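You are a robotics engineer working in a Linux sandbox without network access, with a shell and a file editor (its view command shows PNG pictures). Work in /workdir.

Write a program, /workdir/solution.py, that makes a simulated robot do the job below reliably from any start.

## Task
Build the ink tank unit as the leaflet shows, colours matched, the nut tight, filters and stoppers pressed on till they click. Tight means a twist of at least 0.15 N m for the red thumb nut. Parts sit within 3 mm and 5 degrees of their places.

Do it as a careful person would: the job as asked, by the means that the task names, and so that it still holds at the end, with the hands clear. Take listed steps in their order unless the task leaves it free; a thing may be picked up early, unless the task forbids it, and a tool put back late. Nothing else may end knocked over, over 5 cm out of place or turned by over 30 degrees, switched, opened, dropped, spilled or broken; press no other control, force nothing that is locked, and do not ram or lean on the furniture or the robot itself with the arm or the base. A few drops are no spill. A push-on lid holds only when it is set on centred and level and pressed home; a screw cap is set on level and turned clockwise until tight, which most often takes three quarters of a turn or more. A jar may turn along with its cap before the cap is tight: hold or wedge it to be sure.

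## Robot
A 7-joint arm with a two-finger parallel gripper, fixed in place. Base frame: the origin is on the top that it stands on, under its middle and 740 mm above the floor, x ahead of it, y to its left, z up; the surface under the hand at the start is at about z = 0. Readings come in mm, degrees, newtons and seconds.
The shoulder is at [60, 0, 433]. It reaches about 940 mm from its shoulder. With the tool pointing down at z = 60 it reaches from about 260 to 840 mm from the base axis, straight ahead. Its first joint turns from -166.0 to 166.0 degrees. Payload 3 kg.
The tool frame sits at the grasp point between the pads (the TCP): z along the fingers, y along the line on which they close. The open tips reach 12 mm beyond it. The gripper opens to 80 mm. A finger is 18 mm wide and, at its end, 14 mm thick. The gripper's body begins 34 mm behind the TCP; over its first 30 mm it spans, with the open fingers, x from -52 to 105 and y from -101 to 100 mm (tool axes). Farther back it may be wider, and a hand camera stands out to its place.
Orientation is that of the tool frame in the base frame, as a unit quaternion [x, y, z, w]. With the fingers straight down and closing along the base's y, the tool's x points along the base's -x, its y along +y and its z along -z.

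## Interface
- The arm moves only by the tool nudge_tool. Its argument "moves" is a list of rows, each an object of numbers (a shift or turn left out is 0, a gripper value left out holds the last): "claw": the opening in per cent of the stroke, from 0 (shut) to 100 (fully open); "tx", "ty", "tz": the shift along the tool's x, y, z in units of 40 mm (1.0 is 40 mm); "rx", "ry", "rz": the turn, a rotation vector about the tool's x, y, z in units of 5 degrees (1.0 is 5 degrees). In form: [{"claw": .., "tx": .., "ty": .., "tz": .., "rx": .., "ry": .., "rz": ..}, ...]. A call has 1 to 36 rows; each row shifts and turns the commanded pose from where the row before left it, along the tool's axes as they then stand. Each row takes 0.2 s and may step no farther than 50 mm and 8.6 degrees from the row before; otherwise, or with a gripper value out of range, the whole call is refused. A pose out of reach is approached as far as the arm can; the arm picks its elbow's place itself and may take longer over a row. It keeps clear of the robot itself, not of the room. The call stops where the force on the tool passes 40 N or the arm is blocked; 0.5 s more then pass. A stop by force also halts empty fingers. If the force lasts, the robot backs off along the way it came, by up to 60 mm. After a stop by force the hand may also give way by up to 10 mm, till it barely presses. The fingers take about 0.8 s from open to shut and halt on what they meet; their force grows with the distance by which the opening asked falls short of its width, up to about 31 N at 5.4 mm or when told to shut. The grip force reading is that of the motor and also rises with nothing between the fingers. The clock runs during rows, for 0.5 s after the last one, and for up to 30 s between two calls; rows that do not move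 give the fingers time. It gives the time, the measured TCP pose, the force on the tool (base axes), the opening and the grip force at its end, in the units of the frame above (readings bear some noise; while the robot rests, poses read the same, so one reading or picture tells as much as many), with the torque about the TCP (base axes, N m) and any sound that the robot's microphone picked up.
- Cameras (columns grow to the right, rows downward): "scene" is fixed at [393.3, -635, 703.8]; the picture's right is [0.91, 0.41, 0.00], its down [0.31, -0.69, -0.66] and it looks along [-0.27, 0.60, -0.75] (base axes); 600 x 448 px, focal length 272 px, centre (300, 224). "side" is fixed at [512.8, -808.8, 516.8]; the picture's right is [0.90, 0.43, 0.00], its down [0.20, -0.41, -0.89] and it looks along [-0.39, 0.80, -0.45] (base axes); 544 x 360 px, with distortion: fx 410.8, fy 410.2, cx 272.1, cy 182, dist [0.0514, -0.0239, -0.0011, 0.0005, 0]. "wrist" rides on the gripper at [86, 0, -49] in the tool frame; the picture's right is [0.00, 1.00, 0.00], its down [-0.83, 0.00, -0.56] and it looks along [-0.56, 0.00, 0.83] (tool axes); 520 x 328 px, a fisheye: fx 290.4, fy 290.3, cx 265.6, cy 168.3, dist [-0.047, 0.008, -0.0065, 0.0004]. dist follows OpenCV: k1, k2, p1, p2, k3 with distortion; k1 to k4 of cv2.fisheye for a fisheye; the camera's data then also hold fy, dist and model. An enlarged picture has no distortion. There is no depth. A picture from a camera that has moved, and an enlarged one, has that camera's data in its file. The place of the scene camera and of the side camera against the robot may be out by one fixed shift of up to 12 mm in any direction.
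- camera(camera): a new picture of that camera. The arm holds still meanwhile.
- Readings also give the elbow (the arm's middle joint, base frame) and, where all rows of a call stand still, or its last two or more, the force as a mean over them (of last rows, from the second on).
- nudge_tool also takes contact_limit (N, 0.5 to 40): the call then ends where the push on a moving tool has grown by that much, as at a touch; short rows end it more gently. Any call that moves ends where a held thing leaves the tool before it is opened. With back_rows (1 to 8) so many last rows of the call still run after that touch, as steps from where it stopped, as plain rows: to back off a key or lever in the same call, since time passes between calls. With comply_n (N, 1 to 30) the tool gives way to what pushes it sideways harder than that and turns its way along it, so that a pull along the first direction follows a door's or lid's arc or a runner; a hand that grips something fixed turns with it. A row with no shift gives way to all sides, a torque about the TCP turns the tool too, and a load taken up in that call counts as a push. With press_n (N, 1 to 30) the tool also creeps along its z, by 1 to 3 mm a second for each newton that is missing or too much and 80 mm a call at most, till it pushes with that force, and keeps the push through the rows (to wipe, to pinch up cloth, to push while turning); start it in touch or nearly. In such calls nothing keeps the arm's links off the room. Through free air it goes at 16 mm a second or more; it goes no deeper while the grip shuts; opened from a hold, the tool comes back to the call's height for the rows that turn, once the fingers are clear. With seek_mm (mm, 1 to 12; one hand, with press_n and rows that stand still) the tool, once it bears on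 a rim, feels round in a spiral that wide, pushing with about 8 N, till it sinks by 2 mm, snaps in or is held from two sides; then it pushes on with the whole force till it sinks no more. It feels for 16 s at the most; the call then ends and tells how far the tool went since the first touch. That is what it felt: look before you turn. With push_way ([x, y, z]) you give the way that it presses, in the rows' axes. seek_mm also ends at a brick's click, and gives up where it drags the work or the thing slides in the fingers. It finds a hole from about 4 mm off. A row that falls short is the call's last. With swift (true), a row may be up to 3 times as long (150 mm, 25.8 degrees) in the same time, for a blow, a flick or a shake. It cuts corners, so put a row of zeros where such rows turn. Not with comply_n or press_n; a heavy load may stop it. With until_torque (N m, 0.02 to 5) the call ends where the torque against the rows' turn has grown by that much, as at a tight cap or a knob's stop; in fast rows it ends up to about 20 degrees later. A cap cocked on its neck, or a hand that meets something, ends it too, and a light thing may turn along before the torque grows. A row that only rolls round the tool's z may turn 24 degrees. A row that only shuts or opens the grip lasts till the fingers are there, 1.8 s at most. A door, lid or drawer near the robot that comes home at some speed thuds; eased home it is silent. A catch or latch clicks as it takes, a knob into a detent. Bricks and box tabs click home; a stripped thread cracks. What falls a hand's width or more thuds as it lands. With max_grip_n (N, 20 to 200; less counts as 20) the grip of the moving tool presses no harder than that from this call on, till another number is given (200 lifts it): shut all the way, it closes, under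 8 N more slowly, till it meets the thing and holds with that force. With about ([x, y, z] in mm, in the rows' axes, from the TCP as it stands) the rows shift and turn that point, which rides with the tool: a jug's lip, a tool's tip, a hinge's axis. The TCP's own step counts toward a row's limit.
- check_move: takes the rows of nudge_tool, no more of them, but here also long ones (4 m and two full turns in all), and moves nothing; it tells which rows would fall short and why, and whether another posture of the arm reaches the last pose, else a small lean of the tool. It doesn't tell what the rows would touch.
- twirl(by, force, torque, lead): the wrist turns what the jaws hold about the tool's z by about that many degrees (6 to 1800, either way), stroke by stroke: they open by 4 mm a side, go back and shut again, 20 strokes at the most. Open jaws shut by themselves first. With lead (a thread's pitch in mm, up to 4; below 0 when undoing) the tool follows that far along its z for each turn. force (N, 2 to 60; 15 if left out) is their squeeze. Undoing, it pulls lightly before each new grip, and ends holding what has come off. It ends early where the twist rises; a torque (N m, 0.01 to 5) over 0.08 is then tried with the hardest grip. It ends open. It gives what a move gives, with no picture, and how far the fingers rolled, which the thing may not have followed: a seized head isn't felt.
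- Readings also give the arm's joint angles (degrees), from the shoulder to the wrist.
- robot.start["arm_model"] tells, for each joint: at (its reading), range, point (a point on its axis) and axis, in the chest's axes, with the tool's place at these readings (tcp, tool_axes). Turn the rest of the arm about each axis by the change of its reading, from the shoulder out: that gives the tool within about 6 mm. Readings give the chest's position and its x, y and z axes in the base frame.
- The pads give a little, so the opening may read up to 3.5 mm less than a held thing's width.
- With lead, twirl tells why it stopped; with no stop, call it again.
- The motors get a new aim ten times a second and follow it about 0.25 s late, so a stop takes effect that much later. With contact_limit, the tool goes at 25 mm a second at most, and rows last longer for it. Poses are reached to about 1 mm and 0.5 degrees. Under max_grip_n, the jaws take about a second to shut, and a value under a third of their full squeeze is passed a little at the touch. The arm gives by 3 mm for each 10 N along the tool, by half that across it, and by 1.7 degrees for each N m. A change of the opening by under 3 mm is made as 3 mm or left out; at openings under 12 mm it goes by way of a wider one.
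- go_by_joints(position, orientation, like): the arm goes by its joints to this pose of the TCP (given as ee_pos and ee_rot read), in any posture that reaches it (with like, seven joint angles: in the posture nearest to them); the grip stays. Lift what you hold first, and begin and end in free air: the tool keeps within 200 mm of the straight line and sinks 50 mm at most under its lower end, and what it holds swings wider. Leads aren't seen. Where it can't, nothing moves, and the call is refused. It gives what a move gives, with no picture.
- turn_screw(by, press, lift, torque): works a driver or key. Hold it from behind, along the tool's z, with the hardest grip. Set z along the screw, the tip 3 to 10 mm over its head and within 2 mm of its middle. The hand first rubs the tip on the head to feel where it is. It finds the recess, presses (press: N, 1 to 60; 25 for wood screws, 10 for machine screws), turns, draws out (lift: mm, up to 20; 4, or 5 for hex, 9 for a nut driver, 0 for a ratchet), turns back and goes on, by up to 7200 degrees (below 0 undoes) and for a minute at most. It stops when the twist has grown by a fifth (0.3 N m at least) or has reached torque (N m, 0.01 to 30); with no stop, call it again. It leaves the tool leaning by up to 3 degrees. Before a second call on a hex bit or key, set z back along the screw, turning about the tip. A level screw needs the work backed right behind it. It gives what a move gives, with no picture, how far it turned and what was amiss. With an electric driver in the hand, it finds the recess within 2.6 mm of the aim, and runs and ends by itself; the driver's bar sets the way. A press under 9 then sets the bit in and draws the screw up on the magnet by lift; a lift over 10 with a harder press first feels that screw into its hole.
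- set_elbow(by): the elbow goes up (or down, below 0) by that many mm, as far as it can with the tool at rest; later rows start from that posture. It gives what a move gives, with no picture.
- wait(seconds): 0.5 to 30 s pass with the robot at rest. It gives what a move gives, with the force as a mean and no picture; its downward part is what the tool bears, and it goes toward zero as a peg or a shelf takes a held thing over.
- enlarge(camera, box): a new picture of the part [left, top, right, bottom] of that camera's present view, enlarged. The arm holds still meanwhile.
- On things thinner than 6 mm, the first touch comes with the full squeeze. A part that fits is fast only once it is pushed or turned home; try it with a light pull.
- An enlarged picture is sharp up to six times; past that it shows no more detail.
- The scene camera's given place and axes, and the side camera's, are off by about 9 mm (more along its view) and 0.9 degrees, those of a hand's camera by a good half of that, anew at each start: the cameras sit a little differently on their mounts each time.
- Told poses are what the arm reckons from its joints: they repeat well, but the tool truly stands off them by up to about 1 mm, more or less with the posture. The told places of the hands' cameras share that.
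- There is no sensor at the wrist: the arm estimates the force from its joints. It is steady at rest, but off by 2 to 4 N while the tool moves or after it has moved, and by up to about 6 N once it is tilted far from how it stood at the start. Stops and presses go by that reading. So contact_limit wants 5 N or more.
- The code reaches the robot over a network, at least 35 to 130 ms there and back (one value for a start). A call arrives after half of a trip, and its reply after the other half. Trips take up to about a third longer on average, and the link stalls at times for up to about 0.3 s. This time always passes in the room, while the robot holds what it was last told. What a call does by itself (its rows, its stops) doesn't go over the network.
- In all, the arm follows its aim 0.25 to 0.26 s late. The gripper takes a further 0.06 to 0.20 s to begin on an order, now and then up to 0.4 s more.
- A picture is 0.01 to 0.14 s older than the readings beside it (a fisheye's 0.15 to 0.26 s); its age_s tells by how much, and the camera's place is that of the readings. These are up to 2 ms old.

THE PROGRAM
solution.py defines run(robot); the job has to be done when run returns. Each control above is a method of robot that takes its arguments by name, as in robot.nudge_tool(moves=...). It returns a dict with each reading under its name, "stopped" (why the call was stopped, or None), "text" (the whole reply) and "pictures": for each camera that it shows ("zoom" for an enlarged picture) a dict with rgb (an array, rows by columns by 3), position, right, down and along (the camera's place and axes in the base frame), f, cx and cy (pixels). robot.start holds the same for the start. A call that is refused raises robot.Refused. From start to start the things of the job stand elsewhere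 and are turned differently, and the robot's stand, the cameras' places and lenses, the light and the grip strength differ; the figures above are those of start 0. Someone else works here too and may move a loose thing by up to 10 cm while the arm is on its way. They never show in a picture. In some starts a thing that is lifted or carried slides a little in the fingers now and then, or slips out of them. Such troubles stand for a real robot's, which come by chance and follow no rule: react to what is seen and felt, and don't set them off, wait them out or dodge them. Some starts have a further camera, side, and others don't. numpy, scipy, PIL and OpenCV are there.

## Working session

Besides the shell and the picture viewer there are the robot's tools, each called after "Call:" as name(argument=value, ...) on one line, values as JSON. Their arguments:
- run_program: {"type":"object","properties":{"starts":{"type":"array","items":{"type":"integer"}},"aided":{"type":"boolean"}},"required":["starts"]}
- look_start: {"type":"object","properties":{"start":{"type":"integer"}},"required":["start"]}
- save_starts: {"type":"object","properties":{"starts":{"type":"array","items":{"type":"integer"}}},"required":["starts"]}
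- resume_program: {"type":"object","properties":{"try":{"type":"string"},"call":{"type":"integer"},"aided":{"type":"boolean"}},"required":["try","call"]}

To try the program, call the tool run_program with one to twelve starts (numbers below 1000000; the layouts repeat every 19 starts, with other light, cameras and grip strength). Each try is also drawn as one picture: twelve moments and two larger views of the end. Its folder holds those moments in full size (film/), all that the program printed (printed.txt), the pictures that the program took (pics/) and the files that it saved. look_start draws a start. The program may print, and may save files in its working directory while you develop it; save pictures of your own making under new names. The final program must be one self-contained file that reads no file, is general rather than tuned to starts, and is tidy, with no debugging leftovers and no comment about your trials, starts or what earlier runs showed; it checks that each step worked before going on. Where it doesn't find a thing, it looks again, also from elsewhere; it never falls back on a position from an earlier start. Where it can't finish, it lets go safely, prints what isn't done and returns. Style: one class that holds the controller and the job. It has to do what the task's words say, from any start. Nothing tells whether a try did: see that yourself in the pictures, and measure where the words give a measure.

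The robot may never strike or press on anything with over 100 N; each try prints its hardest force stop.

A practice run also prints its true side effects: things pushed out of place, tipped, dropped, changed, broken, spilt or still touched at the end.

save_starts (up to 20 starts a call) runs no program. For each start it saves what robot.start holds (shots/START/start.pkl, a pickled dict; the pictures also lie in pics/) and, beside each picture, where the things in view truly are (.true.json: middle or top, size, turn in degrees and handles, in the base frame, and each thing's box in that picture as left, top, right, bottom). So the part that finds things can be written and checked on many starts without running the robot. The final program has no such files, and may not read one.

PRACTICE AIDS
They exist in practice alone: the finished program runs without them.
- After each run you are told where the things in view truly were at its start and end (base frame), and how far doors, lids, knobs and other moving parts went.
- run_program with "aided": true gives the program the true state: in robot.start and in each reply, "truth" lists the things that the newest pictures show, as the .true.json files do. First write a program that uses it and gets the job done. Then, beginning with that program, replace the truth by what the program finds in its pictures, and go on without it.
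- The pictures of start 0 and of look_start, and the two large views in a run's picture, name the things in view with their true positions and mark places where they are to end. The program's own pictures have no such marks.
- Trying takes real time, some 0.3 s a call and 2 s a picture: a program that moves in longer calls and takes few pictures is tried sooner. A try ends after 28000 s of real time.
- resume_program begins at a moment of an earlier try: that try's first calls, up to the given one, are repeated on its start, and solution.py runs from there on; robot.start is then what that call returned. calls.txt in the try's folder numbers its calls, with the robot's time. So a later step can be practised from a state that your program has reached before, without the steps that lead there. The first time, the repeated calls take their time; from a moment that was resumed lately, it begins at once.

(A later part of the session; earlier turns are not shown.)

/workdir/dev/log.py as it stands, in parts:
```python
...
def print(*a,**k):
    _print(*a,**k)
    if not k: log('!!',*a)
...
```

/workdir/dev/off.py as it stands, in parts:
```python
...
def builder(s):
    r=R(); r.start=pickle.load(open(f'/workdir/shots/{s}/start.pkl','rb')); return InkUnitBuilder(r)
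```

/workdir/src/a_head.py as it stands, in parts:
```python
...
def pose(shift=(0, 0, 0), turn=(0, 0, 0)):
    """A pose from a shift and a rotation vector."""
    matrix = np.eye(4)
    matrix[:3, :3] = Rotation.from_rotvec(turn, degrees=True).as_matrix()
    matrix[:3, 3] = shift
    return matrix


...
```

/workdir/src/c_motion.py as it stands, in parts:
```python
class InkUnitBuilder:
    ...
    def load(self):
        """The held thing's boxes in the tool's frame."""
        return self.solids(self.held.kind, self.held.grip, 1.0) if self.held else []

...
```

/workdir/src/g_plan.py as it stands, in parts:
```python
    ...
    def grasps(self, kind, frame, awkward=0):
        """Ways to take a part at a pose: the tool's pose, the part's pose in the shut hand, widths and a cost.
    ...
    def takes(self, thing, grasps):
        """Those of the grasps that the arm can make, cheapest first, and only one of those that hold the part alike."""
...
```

Call:
run_program(starts=[5,10,24,29], aided=true)

```text
start 5: the program ran to its end; ended at 264 s after 133 calls; force stops 0; side effects: none; picture: runs/041_start5/film.png
truly, at the start (base frame, mm): ink tank holder middle [506.0, 201.0, 53.0], turned -135.0 degrees; cyan ink tank middle [540.0, 513.0, 42.0], turned -38.0 degrees; magenta ink tank middle [747.0, 228.0, 48.0], turned -135.0 degrees; yellow ink tank middle [638.0, 430.0, 48.0], turned 12.0 degrees; black ink tank middle [621.0, 121.0, 42.0], turned -66.0 degrees; clamp bar middle [740.0, 406.0, 19.0], turned -45.0 degrees; cyan stopper middle [281.0, 41.0, 14.0], turned 148.0 degrees; cyan air filter middle [334.0, -143.0, 15.0], turned -40.0 degrees; magenta stopper middle [173.0, -98.0, 8.0], turned -143.0 degrees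; magenta air filter middle [308.0, -32.0, 15.0], turned 78.0 degrees; yellow stopper middle [216.0, -12.0, 14.0], turned 157.0 degrees; yellow air filter middle [551.0, 98.0, 9.0], turned 28.0 degrees; black stopper middle [213.0, 160.0, 8.0], turned -98.0 degrees; black air filter middle [431.0, -97.0, 15.0], turned 86.0 degrees; red thumb nut middle [386.0, -48.0, 14.0], turned -10.0 degrees
truly, at the end (base frame, mm): ink tank holder middle [506.0, 201.0, 53.0], turned -135.0 degrees; cyan ink tank middle [540.0, 513.0, 42.0], turned -38.0 degrees; magenta ink tank middle [747.0, 228.0, 48.0], turned -135.0 degrees; yellow ink tank middle [638.0, 430.0, 48.0], turned 12.0 degrees; black ink tank middle [621.0, 121.0, 42.0], turned -66.0 degrees; clamp bar middle [740.0, 406.0, 19.0], turned -45.0 degrees; cyan stopper middle [281.0, 41.0, 14.0], turned 148.0 degrees; cyan air filter middle [334.0, -143.0, 15.0], turned -40.0 degrees; magenta stopper middle [173.0, -98.0, 8.0], turned -143.0 degrees; magenta air filter middle [308.0, -32.0, 15.0], turned 78.0 degrees; yellow stopper middle [216.0, -12.0, 14.0], turned 157.0 degrees; yellow air filter middle [551.0, 98.0, 9.0], turned 28.0 degrees; black stopper middle [213.0, 160.0, 8.0], turned -98.0 degrees; black air filter middle [431.0, -97.0, 15.0], turned 86.0 degrees; red thumb nut middle [386.0, -48.0, 14.0], turned -10.0 degrees; ink fittings tray middle [330.0, -33.0, 8.0], turned -135.0 degrees
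0 at [172.3 -97.6   8.3] [-0.6  0.8  0. ]
   take 12 40.0 40.0 [ 38.9 -50.9  -0. ] [-0.7  0.  -0.7]
  trouble I find no clear way for the arm
1 at [172.6 -97.6   8.3] [-0.6  0.8 -0. ]
   take 16 40.0 40.0 [ 38.7 -51.   -0. ] [-0.7  0.2 -0.7]
  trouble I find no clear way for the arm
2 at [172.5 -97.4   8.3] [-0.6  0.8 -0. ]
   take 18 40.0 40.0 [ 38.8 -50.9  -0. ] [-0.7  0.  -0.7]
  trouble I find no clear way for the arm
3 at [172.6 -97.6   8.3] [-0.6  0.8 -0. ]
   take 21 40.0 40.0 [ 38.7 -51.   -0. ] [-0.7  0.2 -0.7]
  trouble I find no clear way for the arm
4 at [172.5 -97.6   8.3] [-0.6  0.8 -0. ]
   take 23 40.0 40.0 [ 38.7 -51.   -0. ] [-0.7  0.  -0.7]
  trouble I find no clear way for the arm
5 at [172.6 -97.4   8.3] [-0.6  0.8 -0. ]
   take 26 40.0 40.0 [ 38.8 -50.9  -0. ] [-0.7  0.2 -0.7]
  trouble I find no clear way for the arm

start 10: the program ran to its end; ended at 393 s after 140 calls; force stops 0; side effects: none; picture: runs/041_start10/film.png
truly, at the start (base frame, mm): ink tank holder middle [266.0, 250.0, 53.0], turned -90.0 degrees; cyan ink tank middle [269.0, 440.0, 48.0], turned -90.0 degrees; magenta ink tank middle [387.0, 238.0, 42.0], turned 72.0 degrees; yellow ink tank middle [195.0, 440.0, 48.0], turned -90.0 degrees; black ink tank middle [343.0, 440.0, 48.0], turned -90.0 degrees; clamp bar middle [286.0, 560.0, 19.0], turned 0.0 degrees; cyan stopper middle [226.0, -132.0, 14.0], turned 170.0 degrees; cyan air filter middle [306.0, -191.0, 15.0], turned -128.0 degrees; magenta stopper middle [234.0, -3.0, 14.0], turned -145.0 degrees; magenta air filter middle [317.0, -152.0, 14.0], turned 71.0 degrees; yellow stopper middle [169.0, 11.0, 14.0], turned -57.0 degrees; yellow air filter middle [388.0, 310.0, 9.0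], turned -95.0 degrees; black stopper middle [229.0, -196.0, 15.0], turned 91.0 degrees; black air filter middle [264.0, -134.0, 15.0], turned 92.0 degrees; red thumb nut middle [338.0, -51.0, 14.0], turned -118.0 degrees; ink unit leaflet middle [586.0, 250.0, 133.0], turned -90.0 degrees
truly, at the end (base frame, mm): ink tank holder middle [266.0, 250.0, 53.0], turned -90.0 degrees; cyan ink tank middle [269.0, 440.0, 48.0], turned -90.0 degrees; magenta ink tank middle [387.0, 238.0, 42.0], turned 72.0 degrees; yellow ink tank middle [195.0, 440.0, 48.0], turned -90.0 degrees; black ink tank middle [343.0, 440.0, 48.0], turned -90.0 degrees; clamp bar middle [286.0, 560.0, 19.0], turned 0.0 degrees; cyan stopper middle [226.0, -132.0, 14.0], turned 170.0 degrees; cyan air filter middle [306.0, -191.0, 15.0], turned -128.0 degrees; magenta stopper middle [234.0, -3.0, 14.0], turned -145.0 degrees; magenta air filter middle [317.0, -152.0, 14.0], turned 71.0 degrees; yellow stopper middle [169.0, 11.0, 14.0], turned -57.0 degrees; yellow air filter middle [388.0, 310.0, 9.0], turned -95.0 degrees; black stopper middle [229.0, -196.0, 15.0], turned 91.0 degrees; black air filter middle [264.0, -134.0, 15.0], turned 92.0 degrees; red thumb nut middle [338.0, -51.0, 14.0], turned -118.0 degrees; ink fittings tray middle [302.0, -65.0, 8.0], turned -92.0 degrees
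0 at [167.6   9.9  14.3] [-0.8 -0.5 -0. ]
  trouble I find no way to take the yellow stopper
1 at [167.5   9.9  14.3] [-0.8 -0.5 -0. ]
  trouble I find no way to take the yellow stopper
2 at [167.5   9.7  14.3] [-0.8 -0.5 -0. ]
  trouble I find no way to take the yellow stopper
3 at [167.5   9.7  14.3] [-0.8 -0.5 -0. ]
  trouble I find no way to take the yellow stopper
4 at [167.5   9.8  14.3] [-0.8 -0.5 -0. ]
  trouble I find no way to take the yellow stopper
5 at [167.6   9.9  14.3] [-0.8 -0.5 -0. ]
  trouble I find no way to take the yellow stopper

start 24: the program ran to its end; ended at 303 s after 148 calls; force stops 0; side effects: none; picture: runs/041_start24/film.png
truly, at the start (base frame, mm): ink tank holder middle [506.0, 201.0, 53.0], turned -135.0 degrees; cyan ink tank middle [540.0, 513.0, 42.0], turned -38.0 degrees; magenta ink tank middle [747.0, 228.0, 48.0], turned -135.0 degrees; yellow ink tank middle [638.0, 430.0, 48.0], turned 12.0 degrees; black ink tank middle [621.0, 121.0, 42.0], turned -66.0 degrees; clamp bar middle [740.0, 406.0, 19.0], turned -45.0 degrees; cyan stopper middle [281.0, 41.0, 14.0], turned 148.0 degrees; cyan air filter middle [334.0, -143.0, 15.0], turned -40.0 degrees; magenta stopper middle [173.0, -98.0, 8.0], turned -143.0 degrees; magenta air filter middle [308.0, -32.0, 15.0], turned 78.0 degrees; yellow stopper middle [216.0, -12.0, 14.0], turned 157.0 degrees; yellow air filter middle [551.0, 98.0, 9.0], turned 28.0 degrees; black stopper middle [213.0, 160.0, 8.0], turned -98.0 degrees; black air filter middle [431.0, -97.0, 15.0], turned 86.0 degrees; red thumb nut middle [386.0, -48.0, 14.0], turned -10.0 degrees; ink fittings tray middle [330.0, -33.0, 8.0], turned -135.0 degrees
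truly, at the end (base frame, mm): ink tank holder middle [506.0, 201.0, 53.0], turned -135.0 degrees; cyan ink tank middle [540.0, 513.0, 42.0], turned -38.0 degrees; magenta ink tank middle [747.0, 228.0, 48.0], turned -135.0 degrees; yellow ink tank middle [638.0, 430.0, 48.0], turned 12.0 degrees; black ink tank middle [621.0, 121.0, 42.0], turned -66.0 degrees; clamp bar middle [740.0, 406.0, 19.0], turned -45.0 degrees; cyan stopper middle [281.0, 41.0, 14.0], turned 148.0 degrees; cyan air filter middle [334.0, -143.0, 15.0], turned -40.0 degrees; magenta stopper middle [173.0, -98.0, 8.0], turned -143.0 degrees; magenta air filter middle [308.0, -32.0, 15.0], turned 78.0 degrees; yellow stopper middle [216.0, -12.0, 14.0], turned 157.0 degrees; yellow air filter middle [551.0, 98.0, 9.0], turned 28.0 degrees; black stopper middle [213.0, 160.0, 8.0], turned -98.0 degrees; black air filter middle [431.0, -97.0, 15.0], turned 86.0 degrees; red thumb nut middle [386.0, -48.0, 14.0], turned -10.0 degrees; ink fittings tray middle [330.0, -33.0, 8.0], turned -135.0 degrees
0 at [172.  -97.8   8.3] [-0.6  0.8 -0. ]
   take 13 40.0 40.0 [ 38.5 -51.1  -0. ] [-0.7  0.  -0.7]
  trouble I find no clear way for the arm
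1 at [172.2 -97.8   8.3] [-0.6  0.8 -0. ]
   take 16 40.0 40.0 [ 38.5 -51.1  -0. ] [-0.7  0.2 -0.7]
  trouble I find no clear way for the arm
2 at [172.  -97.8   8.3] [-0.6  0.8 -0. ]
   take 18 40.0 40.0 [ 38.5 -51.1  -0. ] [-0.7  0.  -0.7]
  trouble I find no clear way for the arm
3 at [172.  -97.7   8.3] [-0.6  0.8 -0. ]
   take 21 40.0 40.0 [ 38.5 -51.1  -0. ] [-0.7  0.2 -0.7]
  trouble I find no clear way for the arm
4 at [172.  -97.8   8.3] [-0.6  0.8 -0. ]
   take 23 40.0 40.0 [ 38.5 -51.1  -0. ] [-0.7  0.  -0.7]
  trouble I find no clear way for the arm
5 at [172.  -97.8   8.3] [-0.6  0.8 -0. ]
   take 26 40.0 40.0 [ 38.5 -51.2  -0. ] [-0.7  0.2 -0.7]
  trouble I find no clear way for the arm

start 29: the program ran to its end; ended at 667 s after 411 calls; force stops 0; side effects: none; picture: runs/041_start29/film.png
truly, at the start (base frame, mm): ink tank holder middle [266.0, 250.0, 53.0], turned -90.0 degrees; cyan ink tank middle [269.0, 440.0, 48.0], turned -90.0 degrees; magenta ink tank middle [387.0, 238.0, 42.0], turned 72.0 degrees; yellow ink tank middle [195.0, 440.0, 48.0], turned -90.0 degrees; black ink tank middle [343.0, 440.0, 48.0], turned -90.0 degrees; clamp bar middle [286.0, 560.0, 19.0], turned 0.0 degrees; cyan stopper middle [226.0, -132.0, 14.0], turned 170.0 degrees; cyan air filter middle [306.0, -191.0, 15.0], turned -128.0 degrees; magenta stopper middle [234.0, -3.0, 14.0], turned -145.0 degrees; magenta air filter middle [317.0, -152.0, 14.0], turned 71.0 degrees; yellow air filter middle [388.0, 311.0, 9.0], turned -95.0 degrees; black stopper middle [229.0, -196.0, 15.0], turned 91.0 degrees; black air filter middle [264.0, -134.0, 15.0], turned 92.0 degrees; red thumb nut middle [338.0, -51.0, 14.0], turned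 -118.0 degrees; ink unit leaflet middle [586.0, 250.0, 133.0], turned -90.0 degrees; ink fittings tray middle [302.0, -65.0, 8.0], turned -92.0 degrees
truly, at the end (base frame, mm): ink tank holder middle [266.0, 250.0, 53.0], turned -90.0 degrees; cyan ink tank middle [269.0, 440.0, 48.0], turned -90.0 degrees; magenta ink tank middle [387.0, 238.0, 42.0], turned 72.0 degrees; yellow ink tank middle [195.0, 440.0, 48.0], turned -90.0 degrees; black ink tank middle [343.0, 440.0, 48.0], turned -90.0 degrees; clamp bar middle [286.0, 560.0, 19.0], turned 0.0 degrees; cyan stopper middle [229.0, -140.0, 14.0], turned 170.0 degrees; cyan air filter middle [311.0, -197.0, 15.0], turned 55.0 degrees; magenta stopper middle [236.0, -11.0, 14.0], turned -144.0 degrees; magenta air filter middle [322.0, -157.0, 15.0], turned 72.0 degrees; yellow stopper middle [385.0, -152.0, 14.0], turned 141.0 degrees; yellow air filter middle [388.0, 311.0, 9.0], turned -95.0 degrees; black stopper middle [233.0, -205.0, 15.0], turned 115.0 degrees; black air filter middle [267.0, -139.0, 15.0], turned 93.0 degrees; red thumb nut middle [340.0, -58.0, 14.0], turned -117.0 degrees; ink fittings tray middle [305.0, -73.0, 8.0], turned -92.0 degrees
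0 at [168.   10.4  14.3] [-0.8 -0.5 -0. ]
   take 17 40.0 40.0 [ 15.8 -24.3  -0. ] [-0.8  0.  -0.6]
1 at [170.3   5.8  14.3] [-0.8 -0.5 -0. ]
   take 22 40.0 40.0 [ 15.6 -24.5  -0. ] [-0.8  0.  -0.6]
2 at [171.8   3.4  14.3] [-0.8 -0.5 -0. ]
   take 27 40.0 40.0 [ 15.6 -24.5  -0. ] [-0.8  0.  -0.6]
3 at [175.8  -3.3  14.3] [-0.8 -0.5 -0. ]
   take 13 40.0 40.0 [  2.2 -64.    0. ] [-0.4  0.  -0.9]
  trouble I find no clear way for the arm
4 at [175.7  -3.2  14.3] [-0.8 -0.5 -0. ]
   take 17 40.0 40.0 [  2.5 -70.    0. ] [-0.7 -0.3 -0.7]
5 at [177.3 -10.9  14.3] [-0.9 -0.5 -0. ]
   take 25 19.5 36.3 None [-0.4  0.1 -0.9]
  trouble I find no clear way for the arm
```

```bash
cd /workdir && sed -n '/== go 0/,/== go 2/p' runs/041_start5/log.txt | cut -c1-250; sed -n '/== go 0/,$p' runs/041_start29/log.txt | grep -v "examine tank tray" | awk '/check_move/{n++; if(n>3) next} !/check_move/{if(n>3)print n" checks"; n=0} {print}' | cut -c1-330
```

```text
== go 0 call 55
  NO ROUTE [  -2.1  -20.2  -10.   160.9   -1.4   55.2 -170. ] [ -52.2   13.    -2.9  166.3 -140.    -1.   -75. ]
  NO ROUTE [  -2.1  -20.2  -10.   160.9   -1.4   55.2 -170. ] [ -57.7   12.8   -2.1  166.7 -136.8   -0.7  -63. ]
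  NO ROUTE [  -2.1  -20.2  -10.   160.9   -1.4   55.2 -170. ] [ -61.    12.8   -2.2  166.7 -138.1   -0.7  -45. ]
  sight29 examine magenta stopper ['0.95/6.1', '0.95/6.0', '0.92/5.7'] [172.1 -97.2   7.4] axis [-0.6  0.8 -0. ] err [-0.1 -0.2 -0.6] 0.4s
  fit30 examine magenta stopper share 0.92 ev 5.7 moved [ 0.2 -0.3 -0. ] [ 0.  0. -0.] err [ 0.1 -0.6  0.3]
  fit31 examine fittings tray share 0.57 ev 1.9 moved [-0.3 -1.  -0. ] [ 0.  -0.   0.1] 
  fit32 examine tank tray share 0.00 ev -0.0 moved [0. 0. 0.] [ 0. -0. -0.] 
!! 0 at [172.3 -97.6   8.3] [-0.6  0.8  0. ]
  take33 None 0.1s
  take34 cost 12.3 w 40 tool z [-0.69, 0.0, -0.72] at [ 163.6 -110.7   26.8] part in hand [-23.9   4.4   2.7] 11.0s
!!    take 12 40.0 40.0 [ 38.9 -50.9  -0. ] [-0.7  0.  -0.7]
  SHOVE [ 38.9 -50.9  -0. ]
  NO ROUTE [ -52.4   13.    -2.5  166.3 -140.1   -0.7  -74.5] [ -9.9  30.4 -16.2 165.  -22.5  27.6  -3. ]
!!   trouble I find no clear way for the arm
  RECOVER
== go 1 call 68
  sight35 examine magenta stopper ['0.96/6.1', '0.95/6.1', '0.95/6.1'] [172.2 -97.2   7.3] axis [-0.6  0.8  0. ] err [-0.1 -0.2 -0.7] 0.4s
  fit36 examine magenta stopper share 0.93 ev 5.8 moved [ 0.4 -0.3 -0. ] [-0. -0.  0.] err [ 0.3 -0.6  0.3]
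  fit37 examine fittings tray share 0.61 ev 2.4 moved [ 1.  -2.3 -0. ] [ 0. -0. -0.] 
  fit38 examine tank tray share 0.00 ev -0.0 moved [0. 0. 0.] [ 0. -0. -0.] 
!! 1 at [172.6 -97.6   8.3] [-0.6  0.8 -0. ]
  take39 None 0.1s
  take40 cost 15.8 w 40 tool z [-0.65, 0.24, -0.72] at [ 154.6 -109.7   26.8] part in hand [-28.7  11.6  -2. ] 11.2s
!!    take 16 40.0 40.0 [ 38.7 -51.   -0. ] [-0.7  0.2 -0.7]
  SHOVE [ 38.7 -51.   -0. ]
   #79 go_by_joints REFUSED it found no way there; nothing moved
   #79 go_by_joints REFUSED it found no way there; nothing moved
   #79 go_by_joints REFUSED it found no way there; nothing moved
   #80 go_by_joints REFUSED it found no way there; nothing moved
!!   trouble I find no clear way for the arm
  RECOVER
== go 2 call 80
== go 0 call 174
  sight62 examine yellow stopper ['0.95/6.1', '0.94/6.1', '0.59/2.0'] [167.8  10.5  14. ] axis [-0.8 -0.5 -0. ] err [-0.1  0.1 -0. ] 0.4s
  fit63 examine yellow stopper share 0.94 ev 6.1 moved [ 0.2 -0.  -0. ] [ 0.  -0.   0.2] err [0.1 0.1 0.3]
  fit64 examine fittings tray share 0.77 ev 6.5 moved [ 0.1  0.4 -0. ] [-0. -0.  0.] 
!! 0 at [168.   10.4  14.3] [-0.8 -0.5 -0. ]
  take66 None 0.1s
  take67 cost 17.4 w 40 tool z [-0.83, 0.0, -0.56] at [167.9  54.4  32.1] part in hand [-20.  -38.    2.2] 9.0s
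!!    take 17 40.0 40.0 [ 15.8 -24.3  -0. ] [-0.8  0.  -0.6]
  SHOVE [ 15.8 -24.3  -0. ]
  fit68 reach_for yellow stopper share 0.87 ev 3.5 moved [-0.5 -0.  -0. ] [-0.  0.  0.] err [-0.4  0.1  0.3]
   #190 nudge_tool {'contact_limit': 7.0} [167.1  54.5  32.6] F [ 0.1 -2.6 -0.7] gap 40.1   
  lower left 0.0
   #191 nudge_tool {'contact_limit': 7.0} [172.4  46.3  33.2] F [-0.2 -2.5 -0.3] gap 40.1  stopped in row 5: the force on the tool changed by as much as was asked 
== go 1 call 197
  sight69 examine yellow stopper ['0.93/5.8', '0.93/5.8', '0.52/1.3'] [169.9   5.8  13.6] axis [-0.8 -0.5 -0. ] err [-0.   0.5 -0.4] 0.5s
  fit70 examine yellow stopper share 0.93 ev 5.8 moved [ 0.4 -0.1 -0. ] [ 0.  -0.   0.2] err [0.3 0.4 0.3]
  fit71 examine fittings tray share 0.75 ev 6.5 moved [ 1.  -2.3 -0. ] [-0.  -0.   0.2] 
!! 1 at [170.3   5.8  14.3] [-0.8 -0.5 -0. ]
  take73 None 0.1s
  take74 cost 22.0 w 40 tool z [-0.83, 0.0, -0.56] at [170.3  49.8  32.1] part in hand [-20.  -38.1   2.3] 9.5s
!!    take 22 40.0 40.0 [ 15.6 -24.5  -0. ] [-0.8  0.  -0.6]
  SHOVE [ 15.6 -24.5  -0. ]
  fit75 reach_for yellow stopper share 0.85 ev 3.3 moved [-0.6  0.5 -0. ] [-0.   0.  -0.2] err [-0.3  1.   0.3]
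   #217 nudge_tool {'contact_limit': 7.0} [169.6  50.6  32.5] F [-0.1 -2.7  0.6] gap 40.1   
  lower left 0.0
   #218 nudge_tool {'contact_limit': 7.0} [174.5  43.3  33.5] F [-0.6  0.   1.2] gap 39.8  stopped in row 5: the force on the tool changed by as much as was asked 
== go 2 call 223
  sight76 examine yellow stopper ['0.94/5.9', '0.94/5.9', '0.50/1.1'] [171.6   3.5  13.8] axis [-0.8 -0.5 -0. ] err [-0.4  0.1 -0.2] 0.5s
  fit77 examine yellow stopper share 0.94 ev 6.0 moved [ 0.2 -0.  -0. ] [ 0. -0.  0.] err [-0.1  0.1  0.3]
  fit78 examine fittings tray share 0.76 ev 6.5 moved [ 0.1 -0.  -0. ] [-0. -0. -0.] 
!! 2 at [171.8   3.4  14.3] [-0.8 -0.5 -0. ]
  take80 None 0.1s
  take81 cost 27.0 w 40 tool z [-0.83, 0.0, -0.56] at [171.8  47.4  32.1] part in hand [-20.  -38.1   2.3] 10.0s
!!    take 27 40.0 40.0 [ 15.6 -24.5  -0. ] [-0.8  0.  -0.6]
  SHOVE [ 15.6 -24.5  -0. ]
  fit82 reach_for yellow stopper share 0.86 ev 3.4 moved [-0.7  0.1 -0. ] [-0.   0.   0.1] err [-0.9  0.2  0.3]
   #244 nudge_tool {'contact_limit': 7.0} [171.6  47.2  32.3] F [ 0.1 -2.4  0.2] gap 40.1   
  lower left 0.0
   #245 nudge_tool {'contact_limit': 7.0} [177.6  38.2  32.8] F [ 1.5 -2.6  0.8] gap 40.1  stopped in row 6: the force on the tool changed by as much as was asked 
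== go 3 call 250
  sight83 examine yellow stopper ['0.93/5.8', '0.93/5.8', '0.86/5.0'] [175.4  -3.2  13.5] axis [-0.8 -0.5 -0. ] err [-0.5  0.5 -0.4] 0.5s
  fit84 examine yellow stopper share 0.92 ev 5.7 moved [ 0.4 -0.1 -0. ] [ 0. -0.  0.] err [-0.1  0.4  0.3]
  fit85 examine fittings tray share 0.76 ev 6.6 moved [ 0.5 -0.8 -0. ] [-0.  -0.   0.2] 
!! 3 at [175.8  -3.3  14.3] [-0.8 -0.5 -0. ]
  take87 None 0.1s
  take88 cost 13.4 w 40 tool z [-0.44, 0.0, -0.9] at [177.6 -11.6  22.7] part in hand [ 10.5 -14.1   4.2] 10.3s
!!    take 13 40.0 40.0 [  2.2 -64.    0. ] [-0.4  0.  -0.9]
  SHOVE [  2.2 -64.    0. ]
   #262 go_by_joints REFUSED it found no way there; nothing moved
   #263 go_by_joints REFUSED it found no way there; nothing moved
   #264 go_by_joints REFUSED it found no way there; nothing moved
   #265 go_by_joints REFUSED it found no way there; nothing moved
!!   trouble I find no clear way for the arm
  RECOVER
   #266 check_move would fall short: row 2, 3, 4, 5 (row 2: the arm would meet the robot's body; short by 5.0 mm and 0.0 degrees; no clear posture reaches the last pose 
   #267 check_move would fall short: row 2 (row 2: the arm would meet the robot's body; short by 5.0 mm and 0.0 degrees; another posture of the arm reaches the last pose
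   #268 check_move would fall short: row 2 (row 2: the arm would meet the robot's body; short by 5.0 mm and 0.0 degrees; another posture of the arm reaches the last pose
61 checks
== go 4 call 330
  sight89 examine yellow stopper ['0.94/6.1', '0.94/6.1', '0.48/0.9'] [175.3  -3.1  13.6] axis [-0.8 -0.5 -0. ] err [-0.6  0.6 -0.4] 0.5s
  fit90 examine yellow stopper share 0.94 ev 6.1 moved [ 0.4 -0.2 -0. ] [ 0.  -0.   0.1] err [-0.2  0.5  0.3]
  fit91 examine fittings tray share 0.76 ev 6.7 moved [-0.1  0.2 -0. ] [-0. -0. -0.] 
!! 4 at [175.7  -3.2  14.3] [-0.8 -0.5 -0. ]
  take93 None 0.1s
  take94 cost 16.9 w 40 tool z [-0.7, -0.25, -0.67] at [191.9  -2.8  32.7] part in hand [-10.6   7.5  15.6] 10.1s
!!    take 17 40.0 40.0 [  2.5 -70.    0. ] [-0.7 -0.3 -0.7]
  SHOVE [  2.5 -70.    0. ]
  fit95 reach_for yellow stopper share 0.84 ev 3.6 moved [-0.5 -0.2 -0. ] [-0.   0.   0.2] err [-0.7  0.3  0.3]
   #347 nudge_tool {'contact_limit': 7.0} [191.6  -3.1  32.8] F [ 0.6 -1.3 -0.4] gap 40.1   
  lower left 0.0
   #348 nudge_tool {'contact_limit': 7.0} [192.1 -23.   32.9] F [-0.2 -1.8  0.8] gap 40.1  stopped in row 9: the force on the tool changed by as much as was asked 
== go 5 call 354
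  sight96 examine yellow stopper [] 0.0s
  sight97 search yellow stopper ['0.72/1.7', '0.58/0.9', '0.56/0.8'] [174.1  -8.4  10.1] axis [-0.8 -0.6  0. ] err [-2.9  2.4 -3.9] 0.1s
  sight98 search yellow stopper [] 0.0s
  sight99 search yellow stopper [] 0.0s
  sight100 examine yellow stopper ['0.95/6.2', '0.95/6.2', '0.58/2.0'] [177.  -10.9  13.6] axis [-0.9 -0.5 -0. ] err [ 0.1 -0.2 -0.4] 0.4s
  fit101 examine yellow stopper share 0.94 ev 6.1 moved [ 0.3 -0.1 -0. ] [ 0.  -0.   0.2] err [ 0.4 -0.3  0.3]
  fit102 examine fittings tray share 0.75 ev 6.6 moved [-0.1 -0.5 -0. ] [-0.  -0.   0.1] 
!! 5 at [177.3 -10.9  14.3] [-0.9 -0.5 -0. ]
  take104 None 0.1s
  take105 cost 25.3 w 20 tool z [-0.42, 0.12, -0.9] at [181.9 -14.1  21.7] part in hand [ 5.5 -9.8  5.6] 1.7s
!!    take 25 19.5 36.3 None [-0.4  0.1 -0.9]
  fit106 reach_for yellow stopper share 0.87 ev 3.7 moved [-0.7  0.1 -0. ] [ 0. -0. -1.] err [-0.3 -0.2  0.3]
   #391 nudge_tool {'contact_limit': 7.0} [180.7 -14.2  21.7] F [-0.2 -3.6  2.1] gap 36.0   
  lower left 0.0
   #392 nudge_tool {} [180.7 -14.2  21.6] F [-0.1 -3.6  2. ] gap 18.7   
  NO ROUTE [   6.6   46.1  -26.   150.8 -125.3  -22.8  -57. ] [-69.4  37.3  25.1 154.6 -26.2  -4.  -33. ]
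!!   trouble I find no clear way for the arm
  RECOVER
   #405 nudge_tool {'contact_limit': 7.0} [ 383.1 -151.1   24.7] F [ 0.3 -0.1  2.9] gap 18.5  stopped in row 16: the force on the tool changed by as much as was asked 
  lower left 2.4
  laid
```

```bash
cd /workdir && cat > /tmp/v6.py <<'E'
import sys; sys.path.insert(0,'/workdir/dev')
from why import *
for run,i,n in (('041_start29',66,'yellow stopper'),('041_start5',33,'magenta stopper')):
  R=load(run); b=builder(R,i); t=b.things[n]; P=t.pose; T=b.trays[0].pose
  for d in ((0,0),(15,0),(25,0),(35,0),(20,20),(20,-20)):
    S=pose((*d,0)); b.trays[0].pose=S@T; t.pose=S@P if 'yellow' in n else P
    for lev in (0,1):
      K=b.takes(t,b.grasps(t.kind,t.pose,lev))
      if K: break
    print(n,d,lev,len(K),*[('\n    %.0f w%.0f o%.0f'%(k.cost,k.width,k.opening),k.tool[:3,2].round(2).tolist(),k.tool[:3,3],k.joints) for k in K[:2]])
E
python3 /tmp/v6.py | sed 's/array//g; s/\\n/\n/g'; grep -h "go [0-9] call\|NO ROUTE\|REFUSED\|take[0-9]* cost" runs/041_start5/log.txt | cut -c1-150 | uniq -c | head -50
```

```text
yellow stopper (0, 0) 1 0
yellow stopper (15, 0) 1 0
yellow stopper (25, 0) 1 7 ('
    16 w16 o31', [-0.74, -0.0, -0.67], ([193.8,   9.3,  21.7]), ([  5.4,  31.8,  -1.5, 161.4,   6.2,  34.9,  -3. ])) ('
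    18 w16 o31', [-0.74, -0.0, -0.67], ([192.1,   8.3,  21.7]), ([  5.2,  31.8,  -1.6, 161.7,   6. ,  34.6,  -3. ]))
yellow stopper (35, 0) 1 9 ('
    16 w16 o31', [-0.69, -0.0, -0.72], ([203.6,   9.3,  21.8]), ([  5.2,  30.3,  -1.3, 162.7,   6.3,  31.1,  -3. ])) ('
    16 w16 o31', [-0.74, -0.0, -0.67], ([203.8,   9.3,  21.7]), ([  5.6,  31.8,  -1.9, 160. ,   6.1,  36.4,  -3. ]))
yellow stopper (20, 20) 1 2 ('
    18 w16 o31', [-0.74, -0.0, -0.67], ([188.8,  29.3,  21.7]), ([  8.3,  34.9,  -0.6, 156.2,  10. ,  37.1,  -3. ])) ('
    20 w16 o31', [-0.74, -0.0, -0.67], ([187.1,  28.3,  21.7]), ([  8.1,  34.9,  -0.5, 156.4,   9.8,  36.8,  -3. ]))
yellow stopper (20, -20) 1 1 ('
    26 w20 o36', [-0.72, 0.17, -0.67], ([191.4,  -9.4,  21.7]), ([ -6. ,  34.9,  -1.2, 156.1,   8.2,  37.1,  -3. ]))
magenta stopper (0, 0) 1 0
magenta stopper (15, 0) 1 0
magenta stopper (25, 0) 0 1 ('
    24 w20 o31', [-0.58, -0.2, -0.79], ([175. , -97.9,  16. ]), ([ 80.3,  70.3, -43.4, 158.7,  82.4,  57. , -75. ]))
magenta stopper (35, 0) 0 7 ('
    13 w16 o28', [-0.57, 0.39, -0.72], ([173. , -97.3,  15.8]), ([-33. ,  31.7,  -3.6, 161.5,   0.7,  30.8,  -3. ])) ('
    13 w16 o28', [-0.61, 0.42, -0.67], ([173.1, -97.4,  15.7]), ([-32.7,  33.2,  -3.7, 158.7,   0.8,  36.1,  -3. ]))
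magenta stopper (20, 20) 0 7 ('
    12 w16 o28', [-0.57, 0.39, -0.72], ([173. , -97.3,  15.8]), ([-33. ,  31.7,  -3.6, 161.5,   0.7,  30.8,  -3. ])) ('
    13 w16 o28', [-0.57, 0.39, -0.72], ([171.8, -95.7,  15.8]), ([-32.9,  31.7,  -3.6, 161.8,   0.8,  30.5,  -3. ]))
magenta stopper (20, -20) 1 0
      1 == go 0 call 55
      1   NO ROUTE [  -2.1  -20.2  -10.   160.9   -1.4   55.2 -170. ] [ -52.2   13.    -2.9  166.3 -140.    -1.   -75. ]
      1   NO ROUTE [  -2.1  -20.2  -10.   160.9   -1.4   55.2 -170. ] [ -57.7   12.8   -2.1  166.7 -136.8   -0.7  -63. ]
      1   NO ROUTE [  -2.1  -20.2  -10.   160.9   -1.4   55.2 -170. ] [ -61.    12.8   -2.2  166.7 -138.1   -0.7  -45. ]
      1   take34 cost 12.3 w 40 tool z [-0.69, 0.0, -0.72] at [ 163.6 -110.7   26.8] part in hand [-23.9   4.4   2.7] 11.0s
      1   NO ROUTE [ -52.4   13.    -2.5  166.3 -140.1   -0.7  -74.5] [ -9.9  30.4 -16.2 165.  -22.5  27.6  -3. ]
      1 == go 1 call 68
      1   take40 cost 15.8 w 40 tool z [-0.65, 0.24, -0.72] at [ 154.6 -109.7   26.8] part in hand [-28.7  11.6  -2. ] 11.2s
      3    #79 go_by_joints REFUSED it found no way there; nothing moved
      1    #80 go_by_joints REFUSED it found no way there; nothing moved
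      1 == go 2 call 80
      1   take46 cost 17.9 w 40 tool z [-0.69, 0.0, -0.72] at [ 163.9 -110.5   26.8] part in hand [-23.9   4.3   2.7] 13.0s
      1   NO ROUTE [ -61.6   12.6   -2.   166.8 -137.3   -0.9  -46.3] [ -9.9  30.4 -16.2 165.  -22.5  27.6  -3. ]
      1 == go 3 call 91
      1   take52 cost 20.7 w 40 tool z [-0.65, 0.24, -0.72] at [ 154.6 -109.7   26.8] part in hand [-28.7  11.6  -2. ] 12.5s
      1   NO ROUTE [ -60.4   12.6   -2.7  166.7 -137.9   -1.   -45.3] [-26.1  32.1  -8.  159.3 -10.9  32.2  -3. ]
      1 == go 4 call 102
      1   take58 cost 22.9 w 40 tool z [-0.69, 0.0, -0.72] at [ 163.8 -110.6   26.8] part in hand [-23.9   4.3   2.7] 12.4s
      1   NO ROUTE [ -60.9   12.5   -2.5  166.7 -138.    -0.9  -45.3] [ -9.9  30.4 -16.2 165.  -22.5  27.6  -3. ]
      1 == go 5 call 113
      1   take64 cost 25.7 w 40 tool z [-0.65, 0.24, -0.72] at [ 154.6 -109.5   26.8] part in hand [-28.7  11.6  -2. ] 12.8s
      2    #124 go_by_joints REFUSED it found no way there; nothing moved
      2    #125 go_by_joints REFUSED it found no way there; nothing moved
```

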